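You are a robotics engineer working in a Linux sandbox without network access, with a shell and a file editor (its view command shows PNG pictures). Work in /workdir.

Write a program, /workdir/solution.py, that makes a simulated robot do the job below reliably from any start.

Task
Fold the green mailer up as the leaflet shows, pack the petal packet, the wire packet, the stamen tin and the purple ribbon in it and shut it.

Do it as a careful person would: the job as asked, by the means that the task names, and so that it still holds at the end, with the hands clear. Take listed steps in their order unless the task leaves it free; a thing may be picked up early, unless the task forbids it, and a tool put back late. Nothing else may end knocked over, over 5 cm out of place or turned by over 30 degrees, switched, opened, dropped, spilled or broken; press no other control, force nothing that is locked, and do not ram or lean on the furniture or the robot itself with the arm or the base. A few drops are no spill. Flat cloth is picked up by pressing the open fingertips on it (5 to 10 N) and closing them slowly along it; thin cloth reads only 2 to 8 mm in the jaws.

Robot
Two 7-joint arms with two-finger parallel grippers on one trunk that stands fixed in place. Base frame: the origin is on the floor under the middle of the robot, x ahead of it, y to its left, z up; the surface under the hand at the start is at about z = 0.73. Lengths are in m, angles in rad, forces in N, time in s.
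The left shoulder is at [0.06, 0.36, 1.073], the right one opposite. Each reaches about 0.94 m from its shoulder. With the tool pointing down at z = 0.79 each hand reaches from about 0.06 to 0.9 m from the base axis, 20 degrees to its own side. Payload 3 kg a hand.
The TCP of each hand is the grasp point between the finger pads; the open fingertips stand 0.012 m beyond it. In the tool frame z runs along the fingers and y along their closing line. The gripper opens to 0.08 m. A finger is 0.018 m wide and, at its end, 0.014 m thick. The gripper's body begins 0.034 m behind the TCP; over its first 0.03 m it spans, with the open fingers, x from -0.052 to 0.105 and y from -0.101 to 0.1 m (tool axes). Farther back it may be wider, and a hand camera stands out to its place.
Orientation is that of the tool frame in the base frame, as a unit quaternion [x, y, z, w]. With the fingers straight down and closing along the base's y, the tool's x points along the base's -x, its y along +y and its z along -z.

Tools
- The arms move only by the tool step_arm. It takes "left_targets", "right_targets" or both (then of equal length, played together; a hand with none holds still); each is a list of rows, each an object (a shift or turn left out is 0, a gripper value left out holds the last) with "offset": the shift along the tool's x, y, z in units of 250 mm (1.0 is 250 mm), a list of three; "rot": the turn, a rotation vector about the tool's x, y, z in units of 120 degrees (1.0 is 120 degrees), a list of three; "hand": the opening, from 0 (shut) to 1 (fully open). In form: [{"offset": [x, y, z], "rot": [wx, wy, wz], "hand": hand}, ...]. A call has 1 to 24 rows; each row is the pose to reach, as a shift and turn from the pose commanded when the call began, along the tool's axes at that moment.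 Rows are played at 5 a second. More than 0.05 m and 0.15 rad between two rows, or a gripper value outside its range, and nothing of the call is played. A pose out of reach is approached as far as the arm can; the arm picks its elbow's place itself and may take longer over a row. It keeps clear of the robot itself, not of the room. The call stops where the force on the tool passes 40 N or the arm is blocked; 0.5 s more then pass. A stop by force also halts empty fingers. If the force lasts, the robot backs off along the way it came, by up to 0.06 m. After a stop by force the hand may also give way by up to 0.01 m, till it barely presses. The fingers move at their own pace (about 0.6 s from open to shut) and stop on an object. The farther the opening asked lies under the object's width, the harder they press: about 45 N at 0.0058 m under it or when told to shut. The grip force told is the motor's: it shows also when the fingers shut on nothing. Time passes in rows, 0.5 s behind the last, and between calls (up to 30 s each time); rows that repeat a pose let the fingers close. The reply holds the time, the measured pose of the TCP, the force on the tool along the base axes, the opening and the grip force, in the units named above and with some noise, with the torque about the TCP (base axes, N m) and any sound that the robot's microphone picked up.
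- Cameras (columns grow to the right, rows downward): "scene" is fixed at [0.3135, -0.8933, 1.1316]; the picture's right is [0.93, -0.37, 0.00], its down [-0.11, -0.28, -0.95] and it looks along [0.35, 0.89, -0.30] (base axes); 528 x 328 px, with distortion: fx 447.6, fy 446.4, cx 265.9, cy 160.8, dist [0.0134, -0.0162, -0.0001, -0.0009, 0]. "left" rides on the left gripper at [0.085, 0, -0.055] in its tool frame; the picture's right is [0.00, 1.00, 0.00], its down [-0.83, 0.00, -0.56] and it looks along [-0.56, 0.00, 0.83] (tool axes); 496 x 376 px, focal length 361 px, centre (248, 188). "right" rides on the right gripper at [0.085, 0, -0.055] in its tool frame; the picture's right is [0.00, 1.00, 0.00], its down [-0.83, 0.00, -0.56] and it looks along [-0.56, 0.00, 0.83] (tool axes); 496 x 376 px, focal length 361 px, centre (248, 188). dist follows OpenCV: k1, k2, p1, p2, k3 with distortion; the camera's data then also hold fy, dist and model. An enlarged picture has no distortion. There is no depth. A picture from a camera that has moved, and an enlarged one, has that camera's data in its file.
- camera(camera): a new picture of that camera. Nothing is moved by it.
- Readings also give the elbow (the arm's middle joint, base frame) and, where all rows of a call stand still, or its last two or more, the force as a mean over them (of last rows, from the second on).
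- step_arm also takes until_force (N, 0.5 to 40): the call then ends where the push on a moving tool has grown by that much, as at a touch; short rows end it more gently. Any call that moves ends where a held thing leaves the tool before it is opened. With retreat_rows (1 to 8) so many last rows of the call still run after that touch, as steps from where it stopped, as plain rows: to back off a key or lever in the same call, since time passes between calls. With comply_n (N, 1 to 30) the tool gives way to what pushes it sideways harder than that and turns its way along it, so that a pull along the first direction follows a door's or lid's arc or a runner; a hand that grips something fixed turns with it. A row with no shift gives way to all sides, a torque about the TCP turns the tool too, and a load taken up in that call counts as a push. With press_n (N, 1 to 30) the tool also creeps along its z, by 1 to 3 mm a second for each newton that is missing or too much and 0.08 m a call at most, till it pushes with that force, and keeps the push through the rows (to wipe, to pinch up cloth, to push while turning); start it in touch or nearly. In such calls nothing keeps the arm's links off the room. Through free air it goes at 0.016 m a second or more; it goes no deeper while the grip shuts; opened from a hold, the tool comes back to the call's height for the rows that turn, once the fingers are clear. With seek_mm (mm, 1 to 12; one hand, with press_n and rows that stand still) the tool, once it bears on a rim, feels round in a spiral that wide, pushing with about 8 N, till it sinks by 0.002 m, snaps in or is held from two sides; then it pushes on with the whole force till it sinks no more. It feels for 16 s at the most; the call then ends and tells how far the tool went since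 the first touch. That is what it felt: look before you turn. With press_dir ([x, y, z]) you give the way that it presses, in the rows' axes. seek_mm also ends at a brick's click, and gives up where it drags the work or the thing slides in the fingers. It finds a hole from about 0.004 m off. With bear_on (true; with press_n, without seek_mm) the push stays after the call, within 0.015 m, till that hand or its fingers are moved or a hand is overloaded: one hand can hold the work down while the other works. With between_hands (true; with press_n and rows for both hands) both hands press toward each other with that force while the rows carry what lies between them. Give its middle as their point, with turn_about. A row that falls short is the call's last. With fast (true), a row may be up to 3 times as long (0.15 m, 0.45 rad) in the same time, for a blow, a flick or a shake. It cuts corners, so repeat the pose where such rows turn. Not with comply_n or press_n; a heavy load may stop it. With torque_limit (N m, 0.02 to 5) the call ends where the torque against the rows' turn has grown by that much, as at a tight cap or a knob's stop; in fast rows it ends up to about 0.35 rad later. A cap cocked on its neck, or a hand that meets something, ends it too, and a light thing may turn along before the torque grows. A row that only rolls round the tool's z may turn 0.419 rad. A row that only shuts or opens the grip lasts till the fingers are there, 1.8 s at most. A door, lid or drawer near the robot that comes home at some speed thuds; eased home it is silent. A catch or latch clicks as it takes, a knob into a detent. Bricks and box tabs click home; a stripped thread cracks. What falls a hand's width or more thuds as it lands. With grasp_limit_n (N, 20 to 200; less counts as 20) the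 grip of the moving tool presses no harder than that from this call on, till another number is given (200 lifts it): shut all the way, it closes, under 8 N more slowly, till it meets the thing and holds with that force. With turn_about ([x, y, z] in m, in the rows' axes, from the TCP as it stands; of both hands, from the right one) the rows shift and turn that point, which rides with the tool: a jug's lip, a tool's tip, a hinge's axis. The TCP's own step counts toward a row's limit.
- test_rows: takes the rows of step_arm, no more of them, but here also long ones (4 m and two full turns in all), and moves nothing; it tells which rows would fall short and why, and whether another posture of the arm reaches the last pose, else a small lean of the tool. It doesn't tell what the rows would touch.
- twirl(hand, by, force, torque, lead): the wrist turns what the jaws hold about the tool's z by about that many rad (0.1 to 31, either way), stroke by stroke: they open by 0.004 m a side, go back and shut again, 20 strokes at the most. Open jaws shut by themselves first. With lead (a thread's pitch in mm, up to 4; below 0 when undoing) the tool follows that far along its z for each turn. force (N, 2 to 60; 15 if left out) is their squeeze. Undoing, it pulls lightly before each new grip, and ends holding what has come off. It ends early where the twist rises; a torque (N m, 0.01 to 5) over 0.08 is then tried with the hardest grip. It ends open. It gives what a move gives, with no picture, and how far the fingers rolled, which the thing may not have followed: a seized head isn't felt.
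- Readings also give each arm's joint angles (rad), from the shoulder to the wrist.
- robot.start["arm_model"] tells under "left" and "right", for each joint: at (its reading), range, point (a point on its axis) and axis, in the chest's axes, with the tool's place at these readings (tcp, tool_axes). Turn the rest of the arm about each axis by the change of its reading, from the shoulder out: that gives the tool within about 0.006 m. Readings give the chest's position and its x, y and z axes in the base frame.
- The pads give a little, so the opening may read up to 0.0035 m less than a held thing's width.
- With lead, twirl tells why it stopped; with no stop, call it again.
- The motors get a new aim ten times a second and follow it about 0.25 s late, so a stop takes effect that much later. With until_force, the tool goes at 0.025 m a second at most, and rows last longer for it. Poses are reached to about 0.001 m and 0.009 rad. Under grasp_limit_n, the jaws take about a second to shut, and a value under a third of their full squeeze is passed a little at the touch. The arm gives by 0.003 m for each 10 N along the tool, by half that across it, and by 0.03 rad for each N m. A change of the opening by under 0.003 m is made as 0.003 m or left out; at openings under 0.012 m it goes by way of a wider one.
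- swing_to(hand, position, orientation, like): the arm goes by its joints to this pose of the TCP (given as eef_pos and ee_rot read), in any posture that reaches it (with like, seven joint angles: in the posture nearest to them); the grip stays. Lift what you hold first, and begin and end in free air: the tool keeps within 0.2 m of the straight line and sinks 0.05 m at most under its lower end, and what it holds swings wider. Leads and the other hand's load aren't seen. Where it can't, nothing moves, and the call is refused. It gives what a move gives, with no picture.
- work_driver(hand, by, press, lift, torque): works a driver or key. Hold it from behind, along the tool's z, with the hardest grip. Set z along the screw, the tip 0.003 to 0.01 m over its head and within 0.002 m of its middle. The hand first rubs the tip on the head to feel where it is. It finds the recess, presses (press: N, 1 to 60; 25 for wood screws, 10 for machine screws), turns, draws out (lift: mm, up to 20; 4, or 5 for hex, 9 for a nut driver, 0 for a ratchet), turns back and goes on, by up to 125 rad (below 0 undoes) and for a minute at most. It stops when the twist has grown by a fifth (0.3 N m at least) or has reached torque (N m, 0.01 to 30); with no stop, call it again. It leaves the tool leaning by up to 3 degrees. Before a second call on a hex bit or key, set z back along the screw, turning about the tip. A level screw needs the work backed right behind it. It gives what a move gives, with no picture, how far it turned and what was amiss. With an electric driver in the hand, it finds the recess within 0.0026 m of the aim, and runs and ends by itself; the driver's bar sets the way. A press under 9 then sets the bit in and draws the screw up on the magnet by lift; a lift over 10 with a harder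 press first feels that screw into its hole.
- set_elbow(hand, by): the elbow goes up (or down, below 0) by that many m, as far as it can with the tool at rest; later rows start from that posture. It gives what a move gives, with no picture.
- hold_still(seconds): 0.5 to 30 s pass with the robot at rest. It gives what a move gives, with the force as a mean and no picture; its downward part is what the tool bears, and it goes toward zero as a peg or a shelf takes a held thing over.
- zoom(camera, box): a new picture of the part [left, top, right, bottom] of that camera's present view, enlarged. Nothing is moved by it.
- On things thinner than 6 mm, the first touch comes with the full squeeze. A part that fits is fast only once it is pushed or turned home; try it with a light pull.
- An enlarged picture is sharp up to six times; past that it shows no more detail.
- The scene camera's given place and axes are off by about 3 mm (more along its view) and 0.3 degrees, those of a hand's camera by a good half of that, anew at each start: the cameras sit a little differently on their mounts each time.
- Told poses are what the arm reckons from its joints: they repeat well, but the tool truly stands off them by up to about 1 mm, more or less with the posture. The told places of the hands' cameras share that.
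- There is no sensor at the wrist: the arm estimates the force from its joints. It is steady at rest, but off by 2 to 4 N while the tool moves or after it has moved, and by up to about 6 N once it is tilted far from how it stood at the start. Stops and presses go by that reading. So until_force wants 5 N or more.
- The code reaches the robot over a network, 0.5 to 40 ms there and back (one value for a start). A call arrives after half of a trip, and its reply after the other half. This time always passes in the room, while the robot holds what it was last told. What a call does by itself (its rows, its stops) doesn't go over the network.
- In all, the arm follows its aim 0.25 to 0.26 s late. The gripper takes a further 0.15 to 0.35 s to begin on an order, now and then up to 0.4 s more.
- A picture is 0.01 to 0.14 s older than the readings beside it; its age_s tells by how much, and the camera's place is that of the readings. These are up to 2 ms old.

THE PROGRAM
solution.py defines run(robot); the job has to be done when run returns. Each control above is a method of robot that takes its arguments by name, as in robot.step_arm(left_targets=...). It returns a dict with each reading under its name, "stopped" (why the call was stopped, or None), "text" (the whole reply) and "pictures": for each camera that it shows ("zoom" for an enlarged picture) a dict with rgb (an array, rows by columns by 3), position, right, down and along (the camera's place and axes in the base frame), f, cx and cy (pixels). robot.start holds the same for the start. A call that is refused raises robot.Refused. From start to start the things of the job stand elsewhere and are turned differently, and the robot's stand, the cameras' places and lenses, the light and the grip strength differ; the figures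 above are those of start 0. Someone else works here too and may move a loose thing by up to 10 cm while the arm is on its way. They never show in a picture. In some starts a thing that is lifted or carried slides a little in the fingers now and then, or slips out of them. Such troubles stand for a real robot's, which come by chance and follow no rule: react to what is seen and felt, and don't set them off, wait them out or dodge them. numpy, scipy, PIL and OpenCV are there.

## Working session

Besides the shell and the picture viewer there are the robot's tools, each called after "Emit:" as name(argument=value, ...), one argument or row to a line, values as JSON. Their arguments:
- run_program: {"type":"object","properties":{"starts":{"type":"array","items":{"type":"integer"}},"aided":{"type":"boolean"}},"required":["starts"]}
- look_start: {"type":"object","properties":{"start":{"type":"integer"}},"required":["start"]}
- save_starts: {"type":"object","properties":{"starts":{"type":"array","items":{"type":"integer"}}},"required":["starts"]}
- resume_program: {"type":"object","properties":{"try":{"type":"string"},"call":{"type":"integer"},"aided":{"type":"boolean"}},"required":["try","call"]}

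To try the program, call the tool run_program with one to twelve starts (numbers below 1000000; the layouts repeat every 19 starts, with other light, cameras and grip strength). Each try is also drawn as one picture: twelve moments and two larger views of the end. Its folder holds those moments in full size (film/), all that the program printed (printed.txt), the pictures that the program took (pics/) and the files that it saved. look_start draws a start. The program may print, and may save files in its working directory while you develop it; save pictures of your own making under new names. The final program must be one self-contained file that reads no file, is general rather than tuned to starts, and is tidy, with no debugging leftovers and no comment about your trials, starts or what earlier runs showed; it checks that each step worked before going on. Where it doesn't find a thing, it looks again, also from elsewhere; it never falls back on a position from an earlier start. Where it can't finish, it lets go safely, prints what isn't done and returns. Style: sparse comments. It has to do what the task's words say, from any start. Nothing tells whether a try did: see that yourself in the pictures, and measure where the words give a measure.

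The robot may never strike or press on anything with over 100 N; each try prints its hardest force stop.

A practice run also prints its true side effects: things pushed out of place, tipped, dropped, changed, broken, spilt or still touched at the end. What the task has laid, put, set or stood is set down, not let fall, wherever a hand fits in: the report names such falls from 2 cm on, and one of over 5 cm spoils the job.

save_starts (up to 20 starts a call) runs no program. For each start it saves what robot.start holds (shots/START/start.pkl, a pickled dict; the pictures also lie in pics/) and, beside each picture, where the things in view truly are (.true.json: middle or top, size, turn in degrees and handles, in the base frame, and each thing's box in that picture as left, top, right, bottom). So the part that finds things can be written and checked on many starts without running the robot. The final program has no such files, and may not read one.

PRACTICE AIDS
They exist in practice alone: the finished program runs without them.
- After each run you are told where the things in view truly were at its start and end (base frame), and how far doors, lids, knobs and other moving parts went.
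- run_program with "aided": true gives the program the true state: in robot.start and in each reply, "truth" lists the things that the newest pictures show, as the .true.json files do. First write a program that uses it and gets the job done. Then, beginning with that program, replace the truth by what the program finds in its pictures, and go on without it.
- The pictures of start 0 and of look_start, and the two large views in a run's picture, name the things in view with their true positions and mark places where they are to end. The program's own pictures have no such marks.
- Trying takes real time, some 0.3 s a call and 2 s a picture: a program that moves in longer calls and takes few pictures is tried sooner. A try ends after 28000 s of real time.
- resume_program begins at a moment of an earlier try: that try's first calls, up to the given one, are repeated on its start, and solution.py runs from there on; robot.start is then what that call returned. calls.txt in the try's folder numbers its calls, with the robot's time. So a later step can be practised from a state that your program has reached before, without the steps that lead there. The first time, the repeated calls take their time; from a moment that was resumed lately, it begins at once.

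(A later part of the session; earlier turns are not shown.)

```bash
cd /workdir; cat dev/job.py
```

```text
class Hands:
    """The hands in the mailer's frame. Strokes are written for the right one working and the left one holding;
    side mirrors them."""

    def __init__(self, robot):
        self.arms = Arms(robot)
        self.box = Mailer((500, -100, TABLE), 0)
        self.mounts = {hand: np.zeros(6) for hand in HANDS}
        self.side = 'right'
        self.hold = None

    def hand(self, role):
        return self.side if role == 'work' else HANDS[self.side == 'left']

    def flip(self):
        return MIRROR if self.side == 'left' else np.eye(3)

    def to_base(self, pose):
        F, A = self.flip(), self.box.axes
        return Pose(self.box.origin + A @ F @ pose.p, A @ F @ pose.R @ F, pose.gap)

    def to_box(self, pose):
        F, A = self.flip(), self.box.axes
        return Pose(F @ A.T @ (pose.p - self.box.origin), F @ A.T @ pose.R @ F, pose.gap)

    def where(self, role):
        return self.to_box(self.arms.pose(self.hand(role)))

    def aim(self, role):
        return self.to_box(self.arms.aim[self.hand(role)])

    def force(self, role):
        return self.flip() @ self.box.axes.T @ self.arms.force(self.hand(role))

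    def go(self, step=45., work=None, hold=None, **options):
        self.arms.move({self.hand(role): [self.to_base(p) for p in way]
                        for role, way in (('work', work), ('hold', hold)) if way}, step, **options)

    def over(self, role, pose, height):
        """A way to a pose that crosses at no less than a height."""
        now = self.aim(role)
        return [shifted(now, 0, 0, max(0, height - now.p[2])), shifted(pose, 0, 0, max(0, height - pose.p[2])), pose]

    def around(self, role, pose, height=100):
        """A way to a pose on which the hand turns well in front of the raised lid."""
        way = self.over(role, pose, height)
        return way[:1] + [shifted(p, min(0, -72 - p.p[0]), 0, 0) for p in way[:2]] + way[1:]

    def downward(self, role):
        """The way to aim so that a pressing arm pushes straight down: it spreads away from its shoulder."""
        hand = self.hand(role)
        inward = (SHOULDERS[hand] - self.arms.aim[hand].p) * (1, 1, 0)
        return self.flip() @ self.box.axes.T @ (.38 * inward / np.linalg.norm(inward) - UP)

    def press(self, role, force, reach=20, way=None, **options):
        """Lowers a hand by small steps until it meets this much more force."""
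        before, way, gone = self.force(role)[2], self.downward(role) if way is None else way, 0.
        while gone < reach:
            missing = force + before - self.force(role)[2]
            if missing < .15 * force:
                return
            step = max(1.5, missing / 2.8)
            self.go(2., **{role: [shifted(self.aim(role), *(step * way))]}, **options)
            gone += step
        raise Setback('the %s hand met nothing' % self.hand(role))

    def pin(self, role, pose, force=20):
        self.go(**{role: self.over(role, pose, 120)})
        outward = -3 * (self.downward(role) + UP)
        self.go(25., **{role: [shifted(at_height(pose, CARD + z), *outward) for z in (12, 4)]})
        self.press(role, force)

    def let_up(self, role):
        self.go(**{role: [shifted(self.aim(role), *(-8 * self.downward(role))), shifted(self.aim(role), 0, 0, 25)]})

    def view(self, hand):
        picture = self.arms.call('camera', camera=hand)['pictures'][hand]
        return View(picture, self.mounts[hand], [self.arms.pose(h) for h in HANDS])

    def watching(self, hand, aside=0):
        """The pose from which a hand sees the whole mailer from its own side."""
        s, (x, y, _) = 1 if hand == 'left' else -1, self.box.origin
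        x = np.clip(x + 40 * cs(self.box.folds['back'])[0], 440, 620) + aside
        return place((x, y + 340 * s, TABLE + 330 + abs(aside) / 2), attitude(-90 * s, 0, 16.5 * s), 80, CAMERA)

    def travel(self, poses):
        """Takes hands up and across to poses high over the table."""
        arms = self.arms
        try:
            arms.move({h: [shifted(arms.aim[h], 0, 0, max(0, TABLE + 250 - arms.aim[h].p[2])), pose, pose, pose]
                       for h, pose in poses.items()}, exact=False)
        except Stuck:
            if min(arms.pose(hand).p[2] for hand in poses) < TABLE + 160:
                raise
            for hand, pose in poses.items():
                arms.swing(hand, pose, POSTURES[hand])

    def stand_at(self, poses):
        self.travel(poses)
        for hand, pose in poses.items():
            self.arms.unwind(hand, pose)

    def stand_by(self, hands, aside=0):
        self.stand_at({hand: self.watching(hand, aside) for hand in hands})

    def look(self, expected=(), hands=None):
        """Finds the mailer anew with the free hands' cameras; expected holds the folds that should have changed."""
        self.check_hold()
        self.box.folds.update(expected)
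        hands, doubtful, views = hands or ([self.side] if self.hold else HANDS), list(expected), []
        for aside in (0, -70, 90):
            self.stand_by(hands, aside)
            views = views[-len(hands):] + [self.view(hand) for hand in hands]
            box = self.box.refound(views, doubtful)
            if box:
                self.box = box
                return
            doubtful += [name for name in self.box.loose() if name not in doubtful and 'top' not in name]
        raise Setback('the mailer is not to be made out')

    def back_off(self):
        """Frees both hands, the working one first."""
        arms, self.hold = self.arms, None
        for hand in map(self.hand, ('work', 'hold')):
            start = arms.pose(hand)
            if start.p[2] < TABLE + 230:
                loose = shifted(start, 0, 0, 5, gap=min(80, start.gap + 18))
                for way in ([loose] * 4, [drawn_back(loose, 55)]):
                    try:
                        arms.move({hand: way}, 20, exact=False, grasp_limit_n=200)
                    except Setback:
                        arms.wait(1)


class Folder(Hands):
    """The strokes that fold the card."""

    def pinch_up_front(self):
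        """One finger pins the floor, the other grips the front edge, and the hand rolls back on its heel."""
        left, right = (np.linalg.norm((self.box.origin - SHOULDERS[hand])[:2]) for hand in HANDS)
        self.side = 'right' if right > 445 or left > 750 else 'left'
        gap, v = 65, -40

        def before_edge(u, z):
            return at_height(place((u, v, 0), attitude(90, -2.4), gap, (0, gap / 2, 12)), z)

        self.go(work=self.over('work', before_edge(-121, 25), 120) + [before_edge(-121, 4)])
        self.press('work', 5, 10)
        level = tip_corners(self.where('work'), (-1,))[:, 2].min() - CARD
        self.go(1.5, work=[before_edge(-119, level + .6), before_edge(-112.8, level + .6)])
        way, depth, before = self.downward('work'), 6, self.force('work')[2]

        def rolled(angle, squeeze):
            heel = vec(gap - 99.8, v, level) + (depth + np.interp(angle, (-1.1, 7, 29), (0, 1.3, 2.5))) * way
            return place(heel, attitude(90, angle), gap - squeeze, (0, -gap / 2 - 13, 12))

        self.go(1.3, work=[rolled(-1.1, 0)])
        depth += np.clip((22 + before - self.force('work')[2]) / 2.8, 0, 5)
        self.go(1.3, work=[rolled(-1.1, 0)])
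        self.go(work=[rolled(-1.1, 5)], grasp_limit_n=20)
        self.go(work=[rolled(a, 5 if a < 11 else 11) for a in (3, 7, 11, 15, 20, 25, 29)])
        self.arms.wait(4)
        last = shifted(rolled(29, 11), *(-depth * (way + UP)))
        self.go(work=[shifted(last, *(max(0, depth - z) * (way + UP) + z * UP)) for z in (3, 6, 9, 12, 18)]
                + [shifted(last, -8, 0, 26, gap=80)] * 4
                + [shifted(last, -20, 0, 55, gap=80)])
        self.go(work=[self.aim('work')], grasp_limit_n=200)

    def overfold_front(self):
        self.side = 'right' if self.box.heading > 12 else 'left'
        top = 130 if self.box.folds['back'] < 35 else 150
        R, gap, spot = attitude(90, 1.5, -22), 30, (0, -28, 12)

        def on_edge(angle):
            point, _ = on_panel('front', {'front': angle}, -113, -74, -1.5)
            return at_height(place(point, R, gap, spot), max(point[2] - 12, 2))

        def on_face(angle):
            point, normal = on_panel('front', {'front': angle}, -105, -74, -1.5)
            return against(place(point, R, gap, spot), point, normal)

        start = min(self.box.folds['front'], 82)
        ready = shifted(on_edge(start), -10, 0, 0)
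        self.go(work=self.over('work', shifted(ready, 0, 0, 15), 90))
        self.pin('hold', place((15, 58, 70), attitude(0, 10), 80))
        self.go(8., work=[ready])
        self.go(work=[on_edge(a) for a in np.arange(start, 90, 8)]
                + [on_face(a) for a in (90, 100, 110, 120, *range(126, top + 1, 4))], exact=False)
        self.arms.wait(5)
        self.go(work=[on_face(a) for a in np.linspace(top - 15, .4 * top, 6)] + [shifted(on_face(.4 * top), -5, 0, 55)],
                exact=False)
        self.let_up('hold')

    @staticmethod
    def on_front_wall(angle, gap=0., v=67, lean=18):
        """The holding hand's grip on the front wall."""
        point, _ = on_panel('front', {'front': angle}, -90 - lean * .4, v)
        return place(point, attitude(-90, angle - 90, lean), gap, (0, 0, 0))

    def grip_front(self, angle, gap=44, **where):
        grip = self.on_front_wall(angle, gap, **where)
        self.go(hold=self.around('hold', drawn_back(grip, 45)) + [grip])
        self.go(hold=[grip._replace(gap=0)], grasp_limit_n=200)
        self.hold = 'front'
        self.check_hold()

    def check_hold(self):
        if self.hold == 'front' and not 1 < self.where('hold').gap < 5:
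            raise Setback('the front wall is not in the jaws')

    def let_go(self, gap=40):
        if self.hold == 'front':
            grip = self.aim('hold')._replace(gap=gap)
            self.go(hold=[grip])
            self.go(hold=[drawn_back(grip, 55)])
        elif self.hold == 'side':
            self.let_up('hold')
            self.go(hold=[shifted(self.aim('hold'), 0, 60, 40)])
        self.hold = None

    def shift_box(self, origin):
        """Slides the mailer by the front wall and squares it up: sideways first, then forward or back."""
        grip, start, way = self.on_front_wall(85), (self.box.origin.copy(), self.box.heading), []
        for t in .5 - .5 * np.cos(np.linspace(0, np.pi, 20)):
            self.box.origin = start[0] + (origin - start[0]) * (t * t, t * (2 - t), 0)
            self.box.heading = start[1] * (1 - t)
            way.append(self.to_base(shifted(grip, 0, 0, 2 * np.sin(np.pi * t))))
        self.arms.move({self.hand('hold'): way}, 20)

    def crease_back(self, place_for_it):
        """The lid is pinned to the table while the floor is swung over it by the front wall."""
        def swung(angle):
            c, s = cs(angle)
            return shifted(self.on_front_wall(max(82, angle - 6)), 113 * (1 - c), 0, 114 * s)

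        self.side = 'right'
        self.grip_front(min(self.box.folds['front'], 85))
        self.shift_box(place_for_it)
        self.pin('work', place((150, -66, 70), attitude(180, 12, -20)))
        try:
            self.go(hold=[swung(a) for a in range(0, 109, 6)])
            self.arms.wait(8)
            self.go(hold=[swung(a) for a in range(100, 59, -8)])
            self.let_up('work')
            self.stand_by([self.side])
            self.go(hold=[swung(a) for a in (52, 42, 32, 22, 12, 5, 0)] + [self.on_front_wall(65)])
            self.check_hold()
        except Setback:
            self.back_off()
            self.stand_by(HANDS)
            self.pin('hold', place((-10, 165, 70), attitude(-90, 0, 15)), 8)
            raise
        self.let_go()

    def overfold_back(self):
        self.side = 'right'
        v = 10

        def on_face(angle):
            point, normal = on_panel('back', {'back': angle}, 106.5, v, -1.5)
            return against(place(point, attitude(180, max(0, 128 - angle)), 0, (-7, 0, 11)), point, normal)

        u, _, z = on_panel('tuck', self.box.folds, 276, 0)[0]
        u = max(u, 110)
        self.pin('hold', place((0, 178, 70), attitude(-90, 0, 15), 80))
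        self.go(work=self.over('work', place((u + 65, v, z + 25), attitude(180)), z + 45))
        self.go(20., work=[place((u + 62, v, z - 75), attitude(180)), place((175, v, 80), attitude(180, 8)),
                           place((120, v, 52), attitude(180, 25))]
                + [on_face(a) for a in (88, 96, 104, 112, 120, 128, 136, 142, 147, 151, 154)])
        for angle in (157, 160, 163, 166):
            self.arms.wait(1.5)
            if self.force('work')[2] < 24:
                self.go(work=[on_face(angle)])
        self.arms.wait(10)
        self.go(work=[on_face(a) for a in range(158, 87, -7)] + [place((125, v, 52), attitude(180, 28)),
                place((170, v, 80), attitude(180, 8)), place((170, v, 250), attitude(180))])
        self.let_up('hold')

    def fold_back_ear(self):
        def on_ear(angle, lower=0):
            point, normal = on_panel('right back ear', {'back': back, 'right back ear': angle}, 81 - lower,
                                     np.interp(angle, (-40, -10), (-136, -131)), -1.5)
            R = turn(UP, -np.clip(angle, 0, 90)) @ attitude(90, np.interp(angle, (-30, -5), (-8, 0)),
                                                            -np.interp(angle, (53, 88, 150), (38, 23, 28)))
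            gap = np.interp(angle, (-30, 0, 35), (0, 34, 80))
            return against(place(point, R, gap, (0, gap / 2 + 13, 10)), point, normal, (1,))

        back, start = self.box.folds['back'], min(self.box.folds[self.side + ' back ear'], 40) - 16
        self.go(work=self.over('work', drawn_back(on_ear(start), 60), 100) + [on_ear(start)])
        self.go(work=[on_ear(a) for a in np.linspace(start, 125, 17)[1:]]
                + [on_ear(a, lower) for a, lower in ((134, 2), (142, 4), (149, 6), (154, 8))], slips=True, exact=False)
        self.go(work=[on_ear(155, lower) for lower in np.linspace(8, 15, 20)], exact=False)
        self.go(work=[on_ear(140, 12)] + [on_ear(a) for a in (120, 100, 80, 65)] + [shifted(on_ear(65), 0, -20, 65)])

    def fold_front_ear(self):
        def on_ear(angle):
            point, normal = on_panel('right front ear', {'front': 88, 'right front ear': angle}, -78, -134, -1.5)
            return against(place(point, attitude(0), 80, (0, 46.5, 12)), point, normal, (1,))

        self.go(work=self.over('work', on_ear(-25), 90))
        self.go(work=[on_ear(a) for a in range(-10, 147, 12)])
        self.arms.wait(6)
        self.go(work=[on_ear(a) for a in (130, 110, 90, 65)] + [shifted(on_ear(65), 0, -20, 65)])

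    def raise_side(self):
        """The box is tipped to get a finger under the side, which is then stood up."""
        def tipped(pose, angle):
            X, pivot = turn((1, 0, 0), -angle), vec(0, far, 0)
            return Pose(pivot + X @ (pose.p - pivot), X @ pose.R, pose.gap)

        def under_edge(outer, tip=0.):
            point, _ = on_panel('right inner', {'right outer': outer}, -8, -217 + .35 * tip, -1.5)
            return place(tipped(Pose(point, DOWN, 0), tip).p, attitude(0, 0, -30), 0, (0, 13, 0))

        def on_face(outer):
            point, normal = on_panel('right inner', {'right outer': outer}, -8, -204.5, -1.5)
            return against(place(point, attitude(0, 0, -30), 0, (0, 13, 12)), point, normal, (1,))

        far = 97.5 if self.box.folds[self.hand('hold') + ' outer'] > 85 else 220
        grip, tip, start = self.aim('hold'), np.degrees(70 / (217 + far)), self.box.folds[self.side + ' outer']
        below = shifted(under_edge(0, tip) if start < 28 else under_edge(start), 0, 0, -24)
        self.go(work=self.over('work', shifted(below, 0, -25, 0), 100))
        if start < 28:
            self.go(8., hold=[tipped(grip, tip * t) for t in (.2, .4, .6, .8, 1)])
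            self.go(10., work=[below, under_edge(0, tip)])
            steps = np.linspace(0, 1, 8)[1:]
            self.go(work=[under_edge(36 * t, tip * (1 - t)) for t in steps],
                    hold=[tipped(grip, tip * (1 - t)) for t in steps])
        else:
            self.go(10., work=[below, under_edge(start)])
        self.go(work=[under_edge(a) for a in (42, 48, 54) if a > start] + [on_face(a) for a in range(60, 91, 6)])

    def catch_side(self):
        """Stands up a side that was rolled but sprang back, with the second finger over its inner wall."""
        def at_corner(outer, lean, gap=50):
            point, _ = on_panel('right outer', {'right outer': outer}, -8, -152, -1.5)
            return place(point, attitude(0, 0, -lean), gap, (0, -gap / 2, 3))

        start = self.box.folds[self.side + ' outer'] - 10
        self.go(work=self.over('work', drawn_back(at_corner(start, 40), 40), 110) + [at_corner(start, 40)])
        self.go(work=[at_corner(a, 40) for a in np.linspace(start, 90, 8)]
                + [at_corner(90, lean, 40 + lean / 4) for lean in range(35, -1, -5)], slips=True)

    def lock_side(self):
        """The inner wall is rolled over the ears and, between the loose jaws, pressed home with the palm."""
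        def rolled(roll):
            top = min(.8 * roll, 75)
            folds = {'right outer': 90, 'right top': top, 'right inner': roll - top}
            reach = np.interp(roll, (30, 90, 170), (204.5, 189, 200))
            point, normal = on_panel('right inner', folds, -8, -reach, -1.5)
            R = attitude(0, 0, -np.interp(roll, (0, 50, 110), (30, 25, 0)))
            gap = min(56, .75 * roll, 2 * point[1] + 194 if roll > 120 else 56)
            spot = (0, gap / 2 + np.interp(roll, (30, 90), (13, 0)), 12)
            return against(place(point, R, gap, spot), point, normal, (1,))

        sprung = self.box.folds[self.side + ' inner'] > 30
        self.catch_side() if sprung else self.raise_side()
        self.go(work=[rolled(a) for a in range(130 if sprung else 10, 151, 10)], slips=True)
        self.seat_tabs()
        self.box.folds.update({self.side + ' ' + part: angle for part, angle in LOCKED.items()})

    def seat_tabs(self):
        """The jaws are rocked shut round the double wall, then twisted to ease the tabs over their slots."""
        def astride(gap, rock=0., twist=0.):
            return place((-8, -98 + gap / 2, 22), attitude(-twist, 0, rock), gap, (0, 0, 4))

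        clicks = self.arms.clicks
        self.go(work=[astride(gap, 4 - gap / 6) for gap in (38, 32, 26, 22, 18)], slips=True)
        for _ in range(6):
            self.go(work=[astride(12.5, rock) for rock in (2, 0, -2, -4, -6, -6, -2)], slips=True)
            if self.where('work').gap < 14.2:
                break
        for twist in (12, 16, 20, 23, 26, 26):
            if self.arms.clicks == clicks:
                self.go(work=[astride(12.5, 0, t) for t in np.linspace(0, twist, 10)], slips=True)
                self.go(work=[astride(12.5, rock, twist) for rock in (-2, -4, 0)] + [astride(12.5)], slips=True)
            self.press('work', 12, slips=True)
            self.go(work=[astride(12.5)], slips=True)
            if self.arms.clicks > clicks:
                break
        loose = astride(12.5)._replace(gap=30)
        self.go(work=[loose, loose, shifted(loose, 0, 0, 65), shifted(loose, 0, -70, 85)], slips=True)

    def fold_tuck(self):
        """The holding hand's body stops the lid while the tuck is pushed over it."""
        def on_tuck(lid, tuck):
            point, normal = on_panel('tuck', {'back': 89, 'lid': lid, 'tuck': tuck}, 262, -45, -1.5)
            R = attitude(90, np.interp(tuck, (0, 100), (10, -20)), -28)
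            return against(place(point, R, 0, (0, 13, 12)), point, normal)

        self.go(work=self.over('work', on_tuck(-12, 0), 250))
        self.go(15., work=[on_tuck(0, 0), on_tuck(13, 0)])
        self.go(work=[on_tuck(13, a) for a in (10, 20, 30, 40, 50, 60, 70, 80, 88, 95)])
        self.arms.wait(6)
        self.go(work=[on_tuck(13 * t, 55 + 40 * t) for t in (.8, .6, .4, .2, 0)] + [shifted(on_tuck(0, 55), 0, 0, 45)])

    def fold_wing(self):
        """A level hand sweeps the wing round and squeezes it against the lid."""
        def on_wing(angle):
            point, normal = on_panel('right wing', {'back': 89, 'right wing': angle}, 178, -122, -1.5)
            gap = np.interp(angle, (45, 90), (10, 45))
            if angle > 90:
                gap = 60.5 - point[0] + np.interp(angle, (90, 140), (6, -2))
            spot = (0, -gap / 2 - np.interp(angle, (70, 110), (13, 0)), 12)
            return against(place(point, attitude(-90, 0, -80), gap, spot), point, normal, (-1,))

        ready = shifted(on_wing(0), 18, 0, 0)
        self.go(work=[place((20, -190, 190), ready.R, ready.gap), shifted(ready, 0, -45, 0), ready])
        self.go(work=[on_wing(a) for a in (*range(0, 131, 10), 138, 145, 151, 157)], slips=True)
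        self.arms.wait(8)
        self.go(work=[on_wing(a) for a in (140, 125, 110, 95, 85)] + [shifted(on_wing(85), 0, -45, 0)], slips=True)

    def steady_box(self):
        """The holding hand bears on the top of its side wall, clear of the lid's way."""
        above = place((0, 94.5, 65), attitude(90, 0, 82), 78, (-9, 0, 8))
        self.go(hold=[place((0, 190, 190), above.R, above.gap), shifted(above, 0, 30, 30), above])
        self.hold = 'side'
        self.press('hold', 26, 22, -UP)

    def close_lid(self):
        """The front finger curls the tuck in behind the front wall, the rear one follows on the lid."""
        def on_tuck(lid, tuck):
            point, normal = on_panel('tuck', {'back': 89, 'lid': lid, 'tuck': tuck}, 256, -22, -1.5)
            return against(place(point, attitude(90, min(0, 49 - lid), -18), 48, (0, 24, 12)), point, normal, (1,))

        def on_lid(lid):
            point, normal = on_panel('lid', {'back': 89, 'lid': lid}, 186, -22, -1.5)
            return against(place(point, attitude(90, -18, -18), 80, (0, -40, 12)), point, normal, (-1,))

        lid, tuck = self.box.folds['lid'], self.box.folds['tuck']
        if lid < 66:
            first = on_tuck(lid, tuck)
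            self.go(work=[place((30, -200, 240), first.R, 48), shifted(first, 8, 0, 35), shifted(first, 3, 0, 5)])
            angles = [a for a in (*range(5, 41, 5), 44, 48, 52, 56, 59, 62, 65, 68, 71) if a > lid]
            stages = np.array([(lid, tuck), (lid + 15, tuck + 8), (54, 113), (64, 113), (74, 101)])
            stages = stages if lid < 35 else stages[[0, 3, 4]]
            self.go(work=[first] + [on_tuck(a, np.interp(a, *stages.T)) for a in angles], slips=True)
            self.go(8., work=[on_lid(72)], slips=True)
        else:
            self.go(work=self.over('work', on_lid(lid - 6), 150))
        self.go(work=[on_lid(a) for a in (75, 78, 81, 84, 87, 89, 91, 92)])
        self.arms.wait(8)
        self.go(10., work=[shifted(on_lid(92), 0, 0, 60)])
        self.let_go()
```

```bash
cd /workdir; cat dev/flow.py; dev/dl 089 | head -120
```

```text
class Packer(Hands):
    """The left hand fetches the things and sets them down in the tray."""

    @staticmethod
    def grasp_for(item, seen, attempt):
        """The pose at an item, and that pose from the middle of the item's top with the hand not rolled."""
        top = seen.centre + seen.size[2] / 2 * UP
        reach = (top - SHOULDERS['left'])[:2]
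        bearing = np.degrees(np.arctan2(reach[1], reach[0]))
        round_one, least = seen.size[0] == seen.size[1], -120 if np.linalg.norm(reach) < 700 else -100
        off = (0, 0, 45, -45)[attempt % 4] if round_one else (seen.yaw - bearing - least) % 180 + least
        if round_one and top[2] > TABLE + WALL:
            off = -bearing
        lean = np.degrees(np.arcsin(np.clip((np.linalg.norm(reach) - 775) / 270, 0, .5)))
        c, s = cs(off)
        roll = np.clip(lean * s, -6, 6)
        pitch = np.clip((lean - roll * s) / max(c, .3), item.pitch, 24)
        tips, gap = vec(0, 0, -9 - abs(roll) / 8), seen.size[1] + (22 if attempt < 2 else 12)
        R = turn(UP, bearing + off) @ attitude(0, -pitch, roll)
        return place(top + tips, R, gap), place(tips, attitude(0, -pitch), 0)

    @staticmethod
    def berth_for(item, seen, held):
        """The pose for setting an item down: a packet on its inner edge, a round thing between the packets."""
        _, width, height = seen.size
        X, edge = turn((1, 0, 0), -item.roll), vec(0, np.sign(item.roll) * width / 2, -height)
        sunk = max(0, 52 - height - (held.p + held.R @ vec(21, 0, -34))[2])
        offset = vec(.6 * sunk, edge[1], 5 + .5 * sunk) if item.roll else max(15, 11.5 + sunk) * UP
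        return Pose(vec(*item.berth, 0) + offset + X @ (held.p - edge), X @ held.R, 0)

    def survey(self):
        """Views of the table beside the mailer, the likeliest places first."""
        for x, y in ((520, 220), (390, 220), (400, 0), (640, 40), (620, 380), (380, 440)):
            self.stand_at({'left': place((x, y, TABLE + 330), attitude(0), 80, (0, 0, 0))})
            yield self.view('left')

    def perched(self, view, item):
        """The item, if it lies on top of the tray's left wall."""
        seen = sight(view, item, TABLE + WALL)
        if seen and (abs((seen.centre - self.box.origin) @ self.box.axes - (0, 92, 0))[:2] < (60, 16)).all():
            return seen

    def close_in_on(self, item, attempt):
        """Finds an item and brings the hand over it, until two sightings agree."""
        for view in self.survey():
            seen = self.perched(view, item) or sight(view, item)
            for _ in range(3):
                if not seen:
                    break
                above = drawn_back(self.grasp_for(item, seen, attempt)[0], 70, 80)
                self.stand_at({'left': shifted(above, 0, 0, 60)})
                self.arms.move({'left': [above] * 3})
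                view = self.view('left')
                before, seen = seen, self.perched(view, item) or sight(view, item)
                if seen and np.linalg.norm(seen.centre - before.centre) < 20:
                    return seen
        raise Setback('it is not to be seen')

    def lower(self, pose, slack):
        """Lowers the left hand gently to a pose; a touch within the slack of it is as good."""
        try:
            self.arms.move({'left': [pose]}, 9, until_force=8)
        except Setback:
            if np.linalg.norm(self.arms.pose('left').p - pose.p) > slack:
                raise

    def carries(self, seen):
        return abs(self.arms.pose('left').gap + 1 - seen.size[1]) < 6

    def put_in(self, item, attempt):
        arms = self.arms
        seen = self.close_in_on(item, attempt)
        grasp, held = self.grasp_for(item, seen, attempt)
        arms.move({'left': [drawn_back(grasp, 25)]})
        self.lower(grasp, 4)
        if not lies_as_seen(self.view('left'), item, seen):
            raise Setback('it was moved')
        grasp = grasp._replace(gap=0)
        arms.move({'left': [arms.aim['left']._replace(gap=0)]}, grasp_limit_n=30)
        if not self.carries(seen):
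            raise Setback('it is not in the jaws')
        berth = self.berth_for(item, seen, held)
        try:
            self.carry(held, berth, seen)
        except Setback:
            if self.carries(seen):
                self.go(hold=self.over('hold', self.to_box(shifted(grasp, 0, 0, 25)), 110))
                self.lower(grasp, 30)
            raise
        loose = self.aim('hold')._replace(gap=seen.size[1] + 6)
        self.go(hold=[loose] * 3)
        self.go(hold=[drawn_back(loose, 20), shifted(drawn_back(loose, 20), -15, 0, 70),
                      place((-50, 0, 200), attitude(0), 80)], grasp_limit_n=200)

    def carry(self, held, berth, seen):
        """Keeps low over the table, and rises only to cross the wall."""
        start = self.aim('hold')
        self.go(15., hold=[shifted(start, 0, 0, 36)])
        beside = held._replace(p=vec(-30, np.clip(start.p[1], 180, 270), 44 + seen.size[2]))
        if start.p[1] > 180:
            self.go(30., hold=[beside])
        self.look(hands=['right'])
        if not self.carries(seen):
            raise Setback('it slipped out')
        height, now = 86 + seen.size[2], self.aim('hold')
        self.go(25., hold=[now._replace(p=vec(-12, min(now.p[1], 180), height)),
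                           held._replace(p=vec(-8, berth.p[1], height)), shifted(berth, -4, 0, 45)])
        self.lower(self.to_base(berth), 22)

    def look_down(self, v):
        self.travel({'left': self.to_base(place((-110, v, 300), attitude(0), 80, CAMERA))})
        return self.view('left')

    def patch(self, view, item, within):
        """The item's outline in the mailer's frame, if its middle lies within these bounds."""
        for outline in blobs(view, item):
            ground = ((view.on_level(outline, TABLE + 20) - self.box.origin) @ self.box.axes)[:, :2]
            if (abs(ground.mean(0)) < within).all() and cv2.contourArea(ground.astype(np.float32)) > 150:
                return ground

    def missing(self):
        view = self.look_down(20)
        return [name for name, item in ITEMS.items() if self.patch(view, item, INSIDE) is None]

    def draw_clear(self, item):
        """A thing that has fallen by a wall, inside or out, is drawn away from it with the shut fingertips."""
        for _ in range(3):
            view = self.look_down(85)
            patch = self.patch(view, item, (120, 205))
            if patch is None or self.perched(view, item):
                return
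            low, high = np.minimum(patch.min(0), patch.max(0) - item.size[1]), patch.max(0)
            middle = (low + high) / 2
            if middle[1] < 92:
                by = np.maximum((-46, -73) - low, 0) + np.minimum((55, 73) - high, 0)
                above = place((*middle.clip((-42, -62), (5, 62)), 66), attitude(0, -8))
            else:
                by = vec(0, 230 - middle[1])
                above = place((*middle.clip((-120, 114), (5, 205)), 66), attitude(0, -8, 25))
            if np.linalg.norm(by) < 5:
                return
            self.go(hold=self.over('hold', above, 130))
            self.lower(self.to_base(at_height(above, 12)), 54)
            self.press('hold', 12, way=-UP)
            self.go(12., hold=[shifted(self.aim('hold'), *by, 0)])
            self.go(hold=[shifted(self.aim('hold'), -10, 0, 110)])
            self.look()


class Job(Folder, Packer):
    """Each stage names its next step from what is seen, with the folds that the step should leave."""

    def get_bearings(self):
        """Finds the blank, trues up the hand cameras on it, and chooses free places for the work."""
        self.box.search([View(self.arms.call('camera', camera='scene')['pictures']['scene'])], 300, 60)
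        self.look()
        x, y, _ = self.box.origin
        views, survey = [self.view(hand) for hand in HANDS], self.survey()
        spied = [next(survey), next(survey)]
        end = ((x - 110, y, TABLE + 260), attitude(0)) if x > 500 else ((x + 190, y, TABLE + 300), attitude(180))
        for poses in ({'right': end}, {'right': ((max(x + 40, 440), y - 200, TABLE + 260), attitude(90)),
                                       'left': ((max(x - 60, 400), y + 200, TABLE + 260), attitude(-50))}):
            self.travel({hand: place(*pose, 80, (0, 0, 0)) for hand, pose in poses.items()})
            views += [self.view(hand) for hand in poses]
        self.box.fit(views + spied, mounts=list(self.mounts.values()))
        self.look()
        R, t = self.box.frames()
        xs = (np.einsum('nij,nj->ni', R[RIM_PANEL], RIM_POINT) + t[RIM_PANEL])[:, 0]
        nearest = min((seen.centre[1] for view in spied for item in ITEMS.values() if (seen := sight(view, item))),
                      default=0)
        self.tray_place = vec(max(512, xs.min() + 85), np.clip(nearest - 315, -260, -220), TABLE)
        self.crease_place = vec(min(self.tray_place[0], xs.max() - 283),
                                np.clip(min(y - 10, nearest - 315), -250, -200), TABLE)

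    def manages(self, name, stroke, expected=()):
        """Tries a step; after a setback, frees the hands and finds the mailer anew."""
        try:
            stroke()
            return True
        except Setback as setback:
            print('trying to %s: %s' % (name, setback))
            self.back_off()
            self.look(expected)

    def work_through(self, stage):
        tries = Counter()
        while step := stage():
            name, stroke, expected = step
            tries[name] += 1
            if tries[name] > (12 if stroke == self.pinch_up_front else 4):
                raise Setback('could not ' + name)
            if self.manages(name, stroke, expected):
                self.manages(name, lambda: self.look(expected), expected)

    def walls(self):
        front, back = self.box.folds['front'], self.box.folds['back']
        if front < 11:
            return 'lift the front wall', self.pinch_up_front, {'front': 14}
        if front < (50 if back < 35 else 72) and back < 65:
            return 'fold the front wall', self.overfold_front, {'front': 78}
        if back < 35:
            return 'crease the back wall', lambda: self.crease_back(self.crease_place), {'back': 52, 'front': 32}
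        if back < 91:
            ears = {side + ' back ear': -40 for side in HANDS}
            return 'fold the back wall', self.overfold_back, {'back': 97, 'front': 67, **ears}

    def take_hold(self):
        self.grip_front(np.clip(self.box.folds['front'] + 15, 60, 88))
        if np.linalg.norm(self.box.origin - self.tray_place) > 12 or abs(self.box.heading) > 4:
            self.shift_box(self.tray_place)
        self.go(hold=[self.on_front_wall(88)])

    def side_wall(self):
        folds, side = self.box.folds, self.side
        if folds[side + ' outer'] > 85 and self.arms.clicks:
            return None
        if not self.hold:
            return 'hold the tray', self.take_hold, {'front': 88, 'back': folds['back']}
        for ear, stroke in ((side + ' back ear', self.fold_back_ear), (side + ' front ear', self.fold_front_ear)):
            if folds[ear] < 78 and folds[side + ' outer'] < 28:
                return 'fold the ' + ear, stroke, {ear: 88}
        return 'lock the %s side' % side, self.lock_side, {side + ' outer': 89.5}

    def fold_tray(self):
        self.get_bearings()
        self.work_through(self.walls)
        for self.side in ('right', 'left'):
            self.arms.clicks = 0
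            self.work_through(self.side_wall)
            self.let_go()
            self.look()

    def pack(self):
        self.side, tries, missing = 'right', Counter(), list(ITEMS)
        while missing:
            name = min(missing, key=lambda n: tries[n] // 4)
            if tries[name] >= 8:
                raise Setback('could not pack the ' + ' and the '.join(missing))
            if not self.manages('pack the ' + name, lambda: self.put_in(ITEMS[name], tries[name])):
                self.manages('free the ' + name, lambda: self.draw_clear(ITEMS[name]))
            tries[name] += 1
            missing = self.missing()
        self.look()

    def change_hold(self, hold):
        """The right hand takes the front wall for the left one's strokes, or the left hand steadies the box."""
        if self.hold:
            self.let_go(24)
        elif hold == 'front':
            self.side = 'left'
            self.grip_front(89, 24, v=36, lean=41)
        else:
            self.side = 'right'
            self.steady_box()

    def lid(self):
        folds = self.box.folds
        if folds['lid'] < 20 and folds['tuck'] < 30:
            hold, step = 'front', ('fold the tuck flap', self.fold_tuck, {'tuck': 52, 'lid': 3})
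        elif folds['lid'] < 20 and folds['left wing'] < 85:
            hold, step = 'front', ('fold the left wing', self.fold_wing, {'left wing': 94})
        elif folds['lid'] < 20 and folds['right wing'] < 85:
            hold, step = 'side', ('fold the right wing', self.fold_wing, {'right wing': 94})
        elif folds['lid'] < 85:
            hold, step = 'side', ('close the lid', self.close_lid, {'lid': 90, 'tuck': 90})
        else:
            return self.hold and ('let go', self.let_go, {})
        return step if self.hold == hold else ('hold the box to ' + step[0], lambda: self.change_hold(hold), {})

    def shut(self):
        self.work_through(self.lid)


def run(robot):
    job = Job(robot)
    stages = {'folding the tray': job.fold_tray, 'packing': job.pack, 'shutting the lid': job.shut}
    for done, stage in enumerate(stages.values()):
        try:
            stage()
        except Setback as setback:
            job.back_off()
            print('Stopped (%s). Not done: %s.' % (setback, ', '.join(list(stages)[done:])))
            return
    print('The mailer is folded, packed and shut.')
!! [219]  petal packet: staged drop at 120
[227] DOWN 5 pp[-8,121,9] t0 y-180 box(510,-219,0)
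[238] DOWN 7 pp[-6,233,9] t0 y-179 box(510,-219,0)
[240] DOWN 8 pp[-6,233,9] t0 y-179 box(510,-219,0)
!! [254]  petal packet: staged drop at 75
[261] DOWN 13 pp[-7,62,25] t90 y-180 box(510,-219,0)
[263] DOWN 14 pp[-7,62,25] t90 y-180 box(510,-219,0)
!! [276]  wire packet: staged drop at 112
[284] DOWN 18 pp[-7,62,25] t90 y-180 wp[-8,112,8] t0 y-180 box(510,-219,0)
[295] DOWN 20 pp[-7,62,25] t90 y-180 wp[-8,114,8] t0 y179 box(510,-219,0)
[307] DOWN 22 pp[-7,62,25] t90 y-180 wp[-7,115,8] t0 y179 box(510,-219,0)
[319] DOWN 24 pp[-7,62,25] t90 y-180 wp[-7,171,8] t0 y177 box(510,-219,0)
!! [329]  wire packet: a hand was stopped: stopped in row 3 (left hand): the force on the tool changed by as much as was asked; the c
[336] DOWN 29 pp[-8,63,25] t90 y-179 wp[-8,172,8] t0 y178 box(510,-220,-0)
[347] DOWN 31 pp[-8,63,25] t90 y-179 wp[-8,176,8] t0 y177 box(510,-220,-0)
[359] DOWN 33 pp[-8,63,25] t90 y-179 wp[-8,220,8] t0 y176 box(510,-220,-0)
[361] DOWN 34 pp[-8,63,25] t90 y-179 wp[-8,220,8] t0 y176 box(510,-220,-0)
!! [375]  wire packet: staged drop at 92
[382] DOWN 39 pp[-8,63,25] t90 y-179 wp[-8,93,70] t3 y180 box(510,-220,-0)
[384] DOWN 41 pp[-8,63,25] t90 y-179 wp[-8,93,70] t3 y180 box(510,-220,-0)
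!! [402]  wire packet: staged drop at 76
[409] DOWN 47 pp[-9,58,25] t90 y-178 wp[-6,76,16] t90 y180 box(510,-219,-0)
[421] DOWN 49 pp[-8,58,25] t90 y-178 wp[-6,77,16] t90 y180 box(511,-230,-0)
[433] DOWN 51 pp[-10,58,25] t90 y-178 wp[-6,77,16] t90 y180 box(512,-234,-0)
[444] DOWN 53 pp[-10,58,25] t90 y179 wp[-6,76,16] t90 y180 box(512,-234,-0)
!! [457]  stamen tin: staged drop at 108
[465] DOWN 58 pp[-10,58,25] t90 y179 wp[-6,76,16] t90 y180 st[-8,136,9] t180 y-44 box(512,-234,-0)
[467] DOWN 59 pp[-10,58,25] t90 y179 wp[-6,76,16] t90 y180 st[-8,136,9] t180 y-44 box(512,-234,-0)
!! [480]  stamen tin: it is not to be seen
[485] DOWN 67 pp[-10,58,25] t90 y179 wp[-6,76,16] t90 y180 st[-8,136,9] t180 y-44 box(512,-234,-0)
[487] DOWN 68 pp[-10,58,25] t90 y179 wp[-6,76,16] t90 y180 st[-8,136,9] t180 y-44 box(512,-234,-0)
!! [500]  stamen tin: it is not to be seen
[505] DOWN 76 pp[-10,58,25] t90 y179 wp[-6,76,16] t90 y180 st[-8,136,9] t180 y-44 box(512,-234,-0)
[507] DOWN 77 pp[-10,58,25] t90 y179 wp[-6,76,16] t90 y180 st[-8,136,9] t180 y-44 box(512,-234,-0)
!! [520]  stamen tin: it is not to be seen
[525] DOWN 85 pp[-10,58,25] t90 y179 wp[-6,76,16] t90 y180 st[-8,136,9] t180 y-44 box(512,-234,-0)
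[527] DOWN 86 pp[-10,58,25] t90 y179 wp[-6,76,16] t90 y180 st[-8,136,9] t180 y-44 box(512,-234,-0)
!! [540]  purple ribbon: staged drop at 104
[547] DOWN 91 pp[-10,58,25] t90 y179 wp[-6,76,16] t90 y180 st[-8,136,9] t180 y-44 pr[-11,109,37] t85 y-170 box(512,-234,-0)
[559] DOWN 93 pp[-10,58,25] t90 y179 wp[-6,77,16] t90 y-180 st[-7,139,9] t180 y-47 pr[-12,126,27] t180 y129 box(512,-237,0)
[571] DOWN 96 pp[-10,58,25] t90 y179 wp[-6,77,16] t90 y-180 st[-5,175,9] t180 y-46 pr[-9,164,27] t180 y129 box(512,-237,0)
[583] DOWN 99 pp[-10,58,25] t90 y179 wp[-6,77,16] t90 y-180 st[-2,180,9] t180 y-46 pr[-7,170,27] t180 y129 box(512,-237,0)
!! [594]  purple ribbon: it is not in the jaws
[602] DOWN 105 pp[-9,58,25] t90 y179 wp[-5,77,16] t90 y180 st[3,190,9] t180 y-45 pr[-2,181,27] t180 y129 box(507,-248,-0)
!! [608] trying to free the purple ribbon: a hand was stopped: stopped in row 4 (left hand): the force on the tool passed its limit at 40 N (the readi
[615] DOWN 108 pp[-9,58,25] t90 y179 wp[-5,77,16] t90 y180 st[9,194,9] t180 y-42 pr[3,187,27] t180 y130 box(507,-248,-0)
!! [627]  purple ribbon: it is not in the jaws
[635] DOWN 114 pp[-9,58,25] t90 y179 wp[-5,77,16] t90 y180 st[3,192,9] t180 y-43 pr[-3,186,27] t180 y129 box(507,-248,-0)
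[647] DOWN 117 pp[-9,58,25] t90 y179 wp[-5,77,16] t90 y180 st[6,198,9] t180 y-42 pr[-11,223,21] t133 y119 box(507,-248,-0)
[649] DOWN 118 pp[-9,58,25] t90 y179 wp[-5,77,16] t90 y180 st[6,198,9] t180 y-42 pr[-11,223,21] t133 y119 box(507,-248,-0)
!! [664]  purple ribbon: staged drop at 68
[672] DOWN 124 pp[-9,58,25] t90 y179 wp[-5,77,16] t90 y180 st[4,197,9] t180 y-41 pr[0,70,63] t159 y-158 box(507,-248,-0)
!! [674] trying to free the purple ribbon: a hand was stopped: stopped in row 2 (left hand): the force on the tool changed by as much as was asked; th
[681] DOWN 127 pp[-9,58,25] t90 y179 wp[-5,77,16] t90 y180 st[4,197,9] t180 y-41 pr[1,68,57] t173 y-154 box(507,-248,-0)
!! [694]  stamen tin: it is not to be seen
[699] DOWN 135 pp[-9,58,25] t90 y179 wp[-5,77,16] t90 y180 st[4,197,9] t180 y-41 pr[1,68,57] t173 y-154 box(507,-248,-0)
[701] DOWN 136 pp[-9,58,25] t90 y179 wp[-5,77,16] t90 y180 st[4,197,9] t180 y-41 pr[1,68,57] t173 y-154 box(507,-248,-0)
!! [714]  stamen tin: it is not to be seen
[719] DOWN 144 pp[-9,58,25] t90 y179 wp[-5,77,16] t90 y180 st[4,197,9] t180 y-41 pr[1,68,57] t173 y-154 box(507,-248,-0)
[721] DOWN 145 pp[-9,58,25] t90 y179 wp[-5,77,16] t90 y180 st[4,197,9] t180 y-41 pr[1,68,57] t173 y-154 box(507,-248,-0)
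!! [734]  stamen tin: it is not to be seen
[739] DOWN 153 pp[-9,58,25] t90 y179 wp[-5,77,16] t90 y180 st[4,197,9] t180 y-41 pr[1,68,57] t173 y-154 box(507,-248,-0)
[741] DOWN 154 pp[-9,58,25] t90 y179 wp[-5,77,16] t90 y180 st[4,197,9] t180 y-41 pr[1,68,57] t173 y-154 box(507,-248,-0)
!! [754]  stamen tin: it is not to be seen
[759] DOWN 162 pp[-9,58,25] t90 y179 wp[-5,77,16] t90 y180 st[4,197,9] t180 y-41 pr[1,68,57] t173 y-154 box(507,-248,-0)
[761] DOWN 163 pp[-9,58,25] t90 y179 wp[-5,77,16] t90 y180 st[4,197,9] t180 y-41 pr[1,68,57] t173 y-154 box(507,-248,-0)
```

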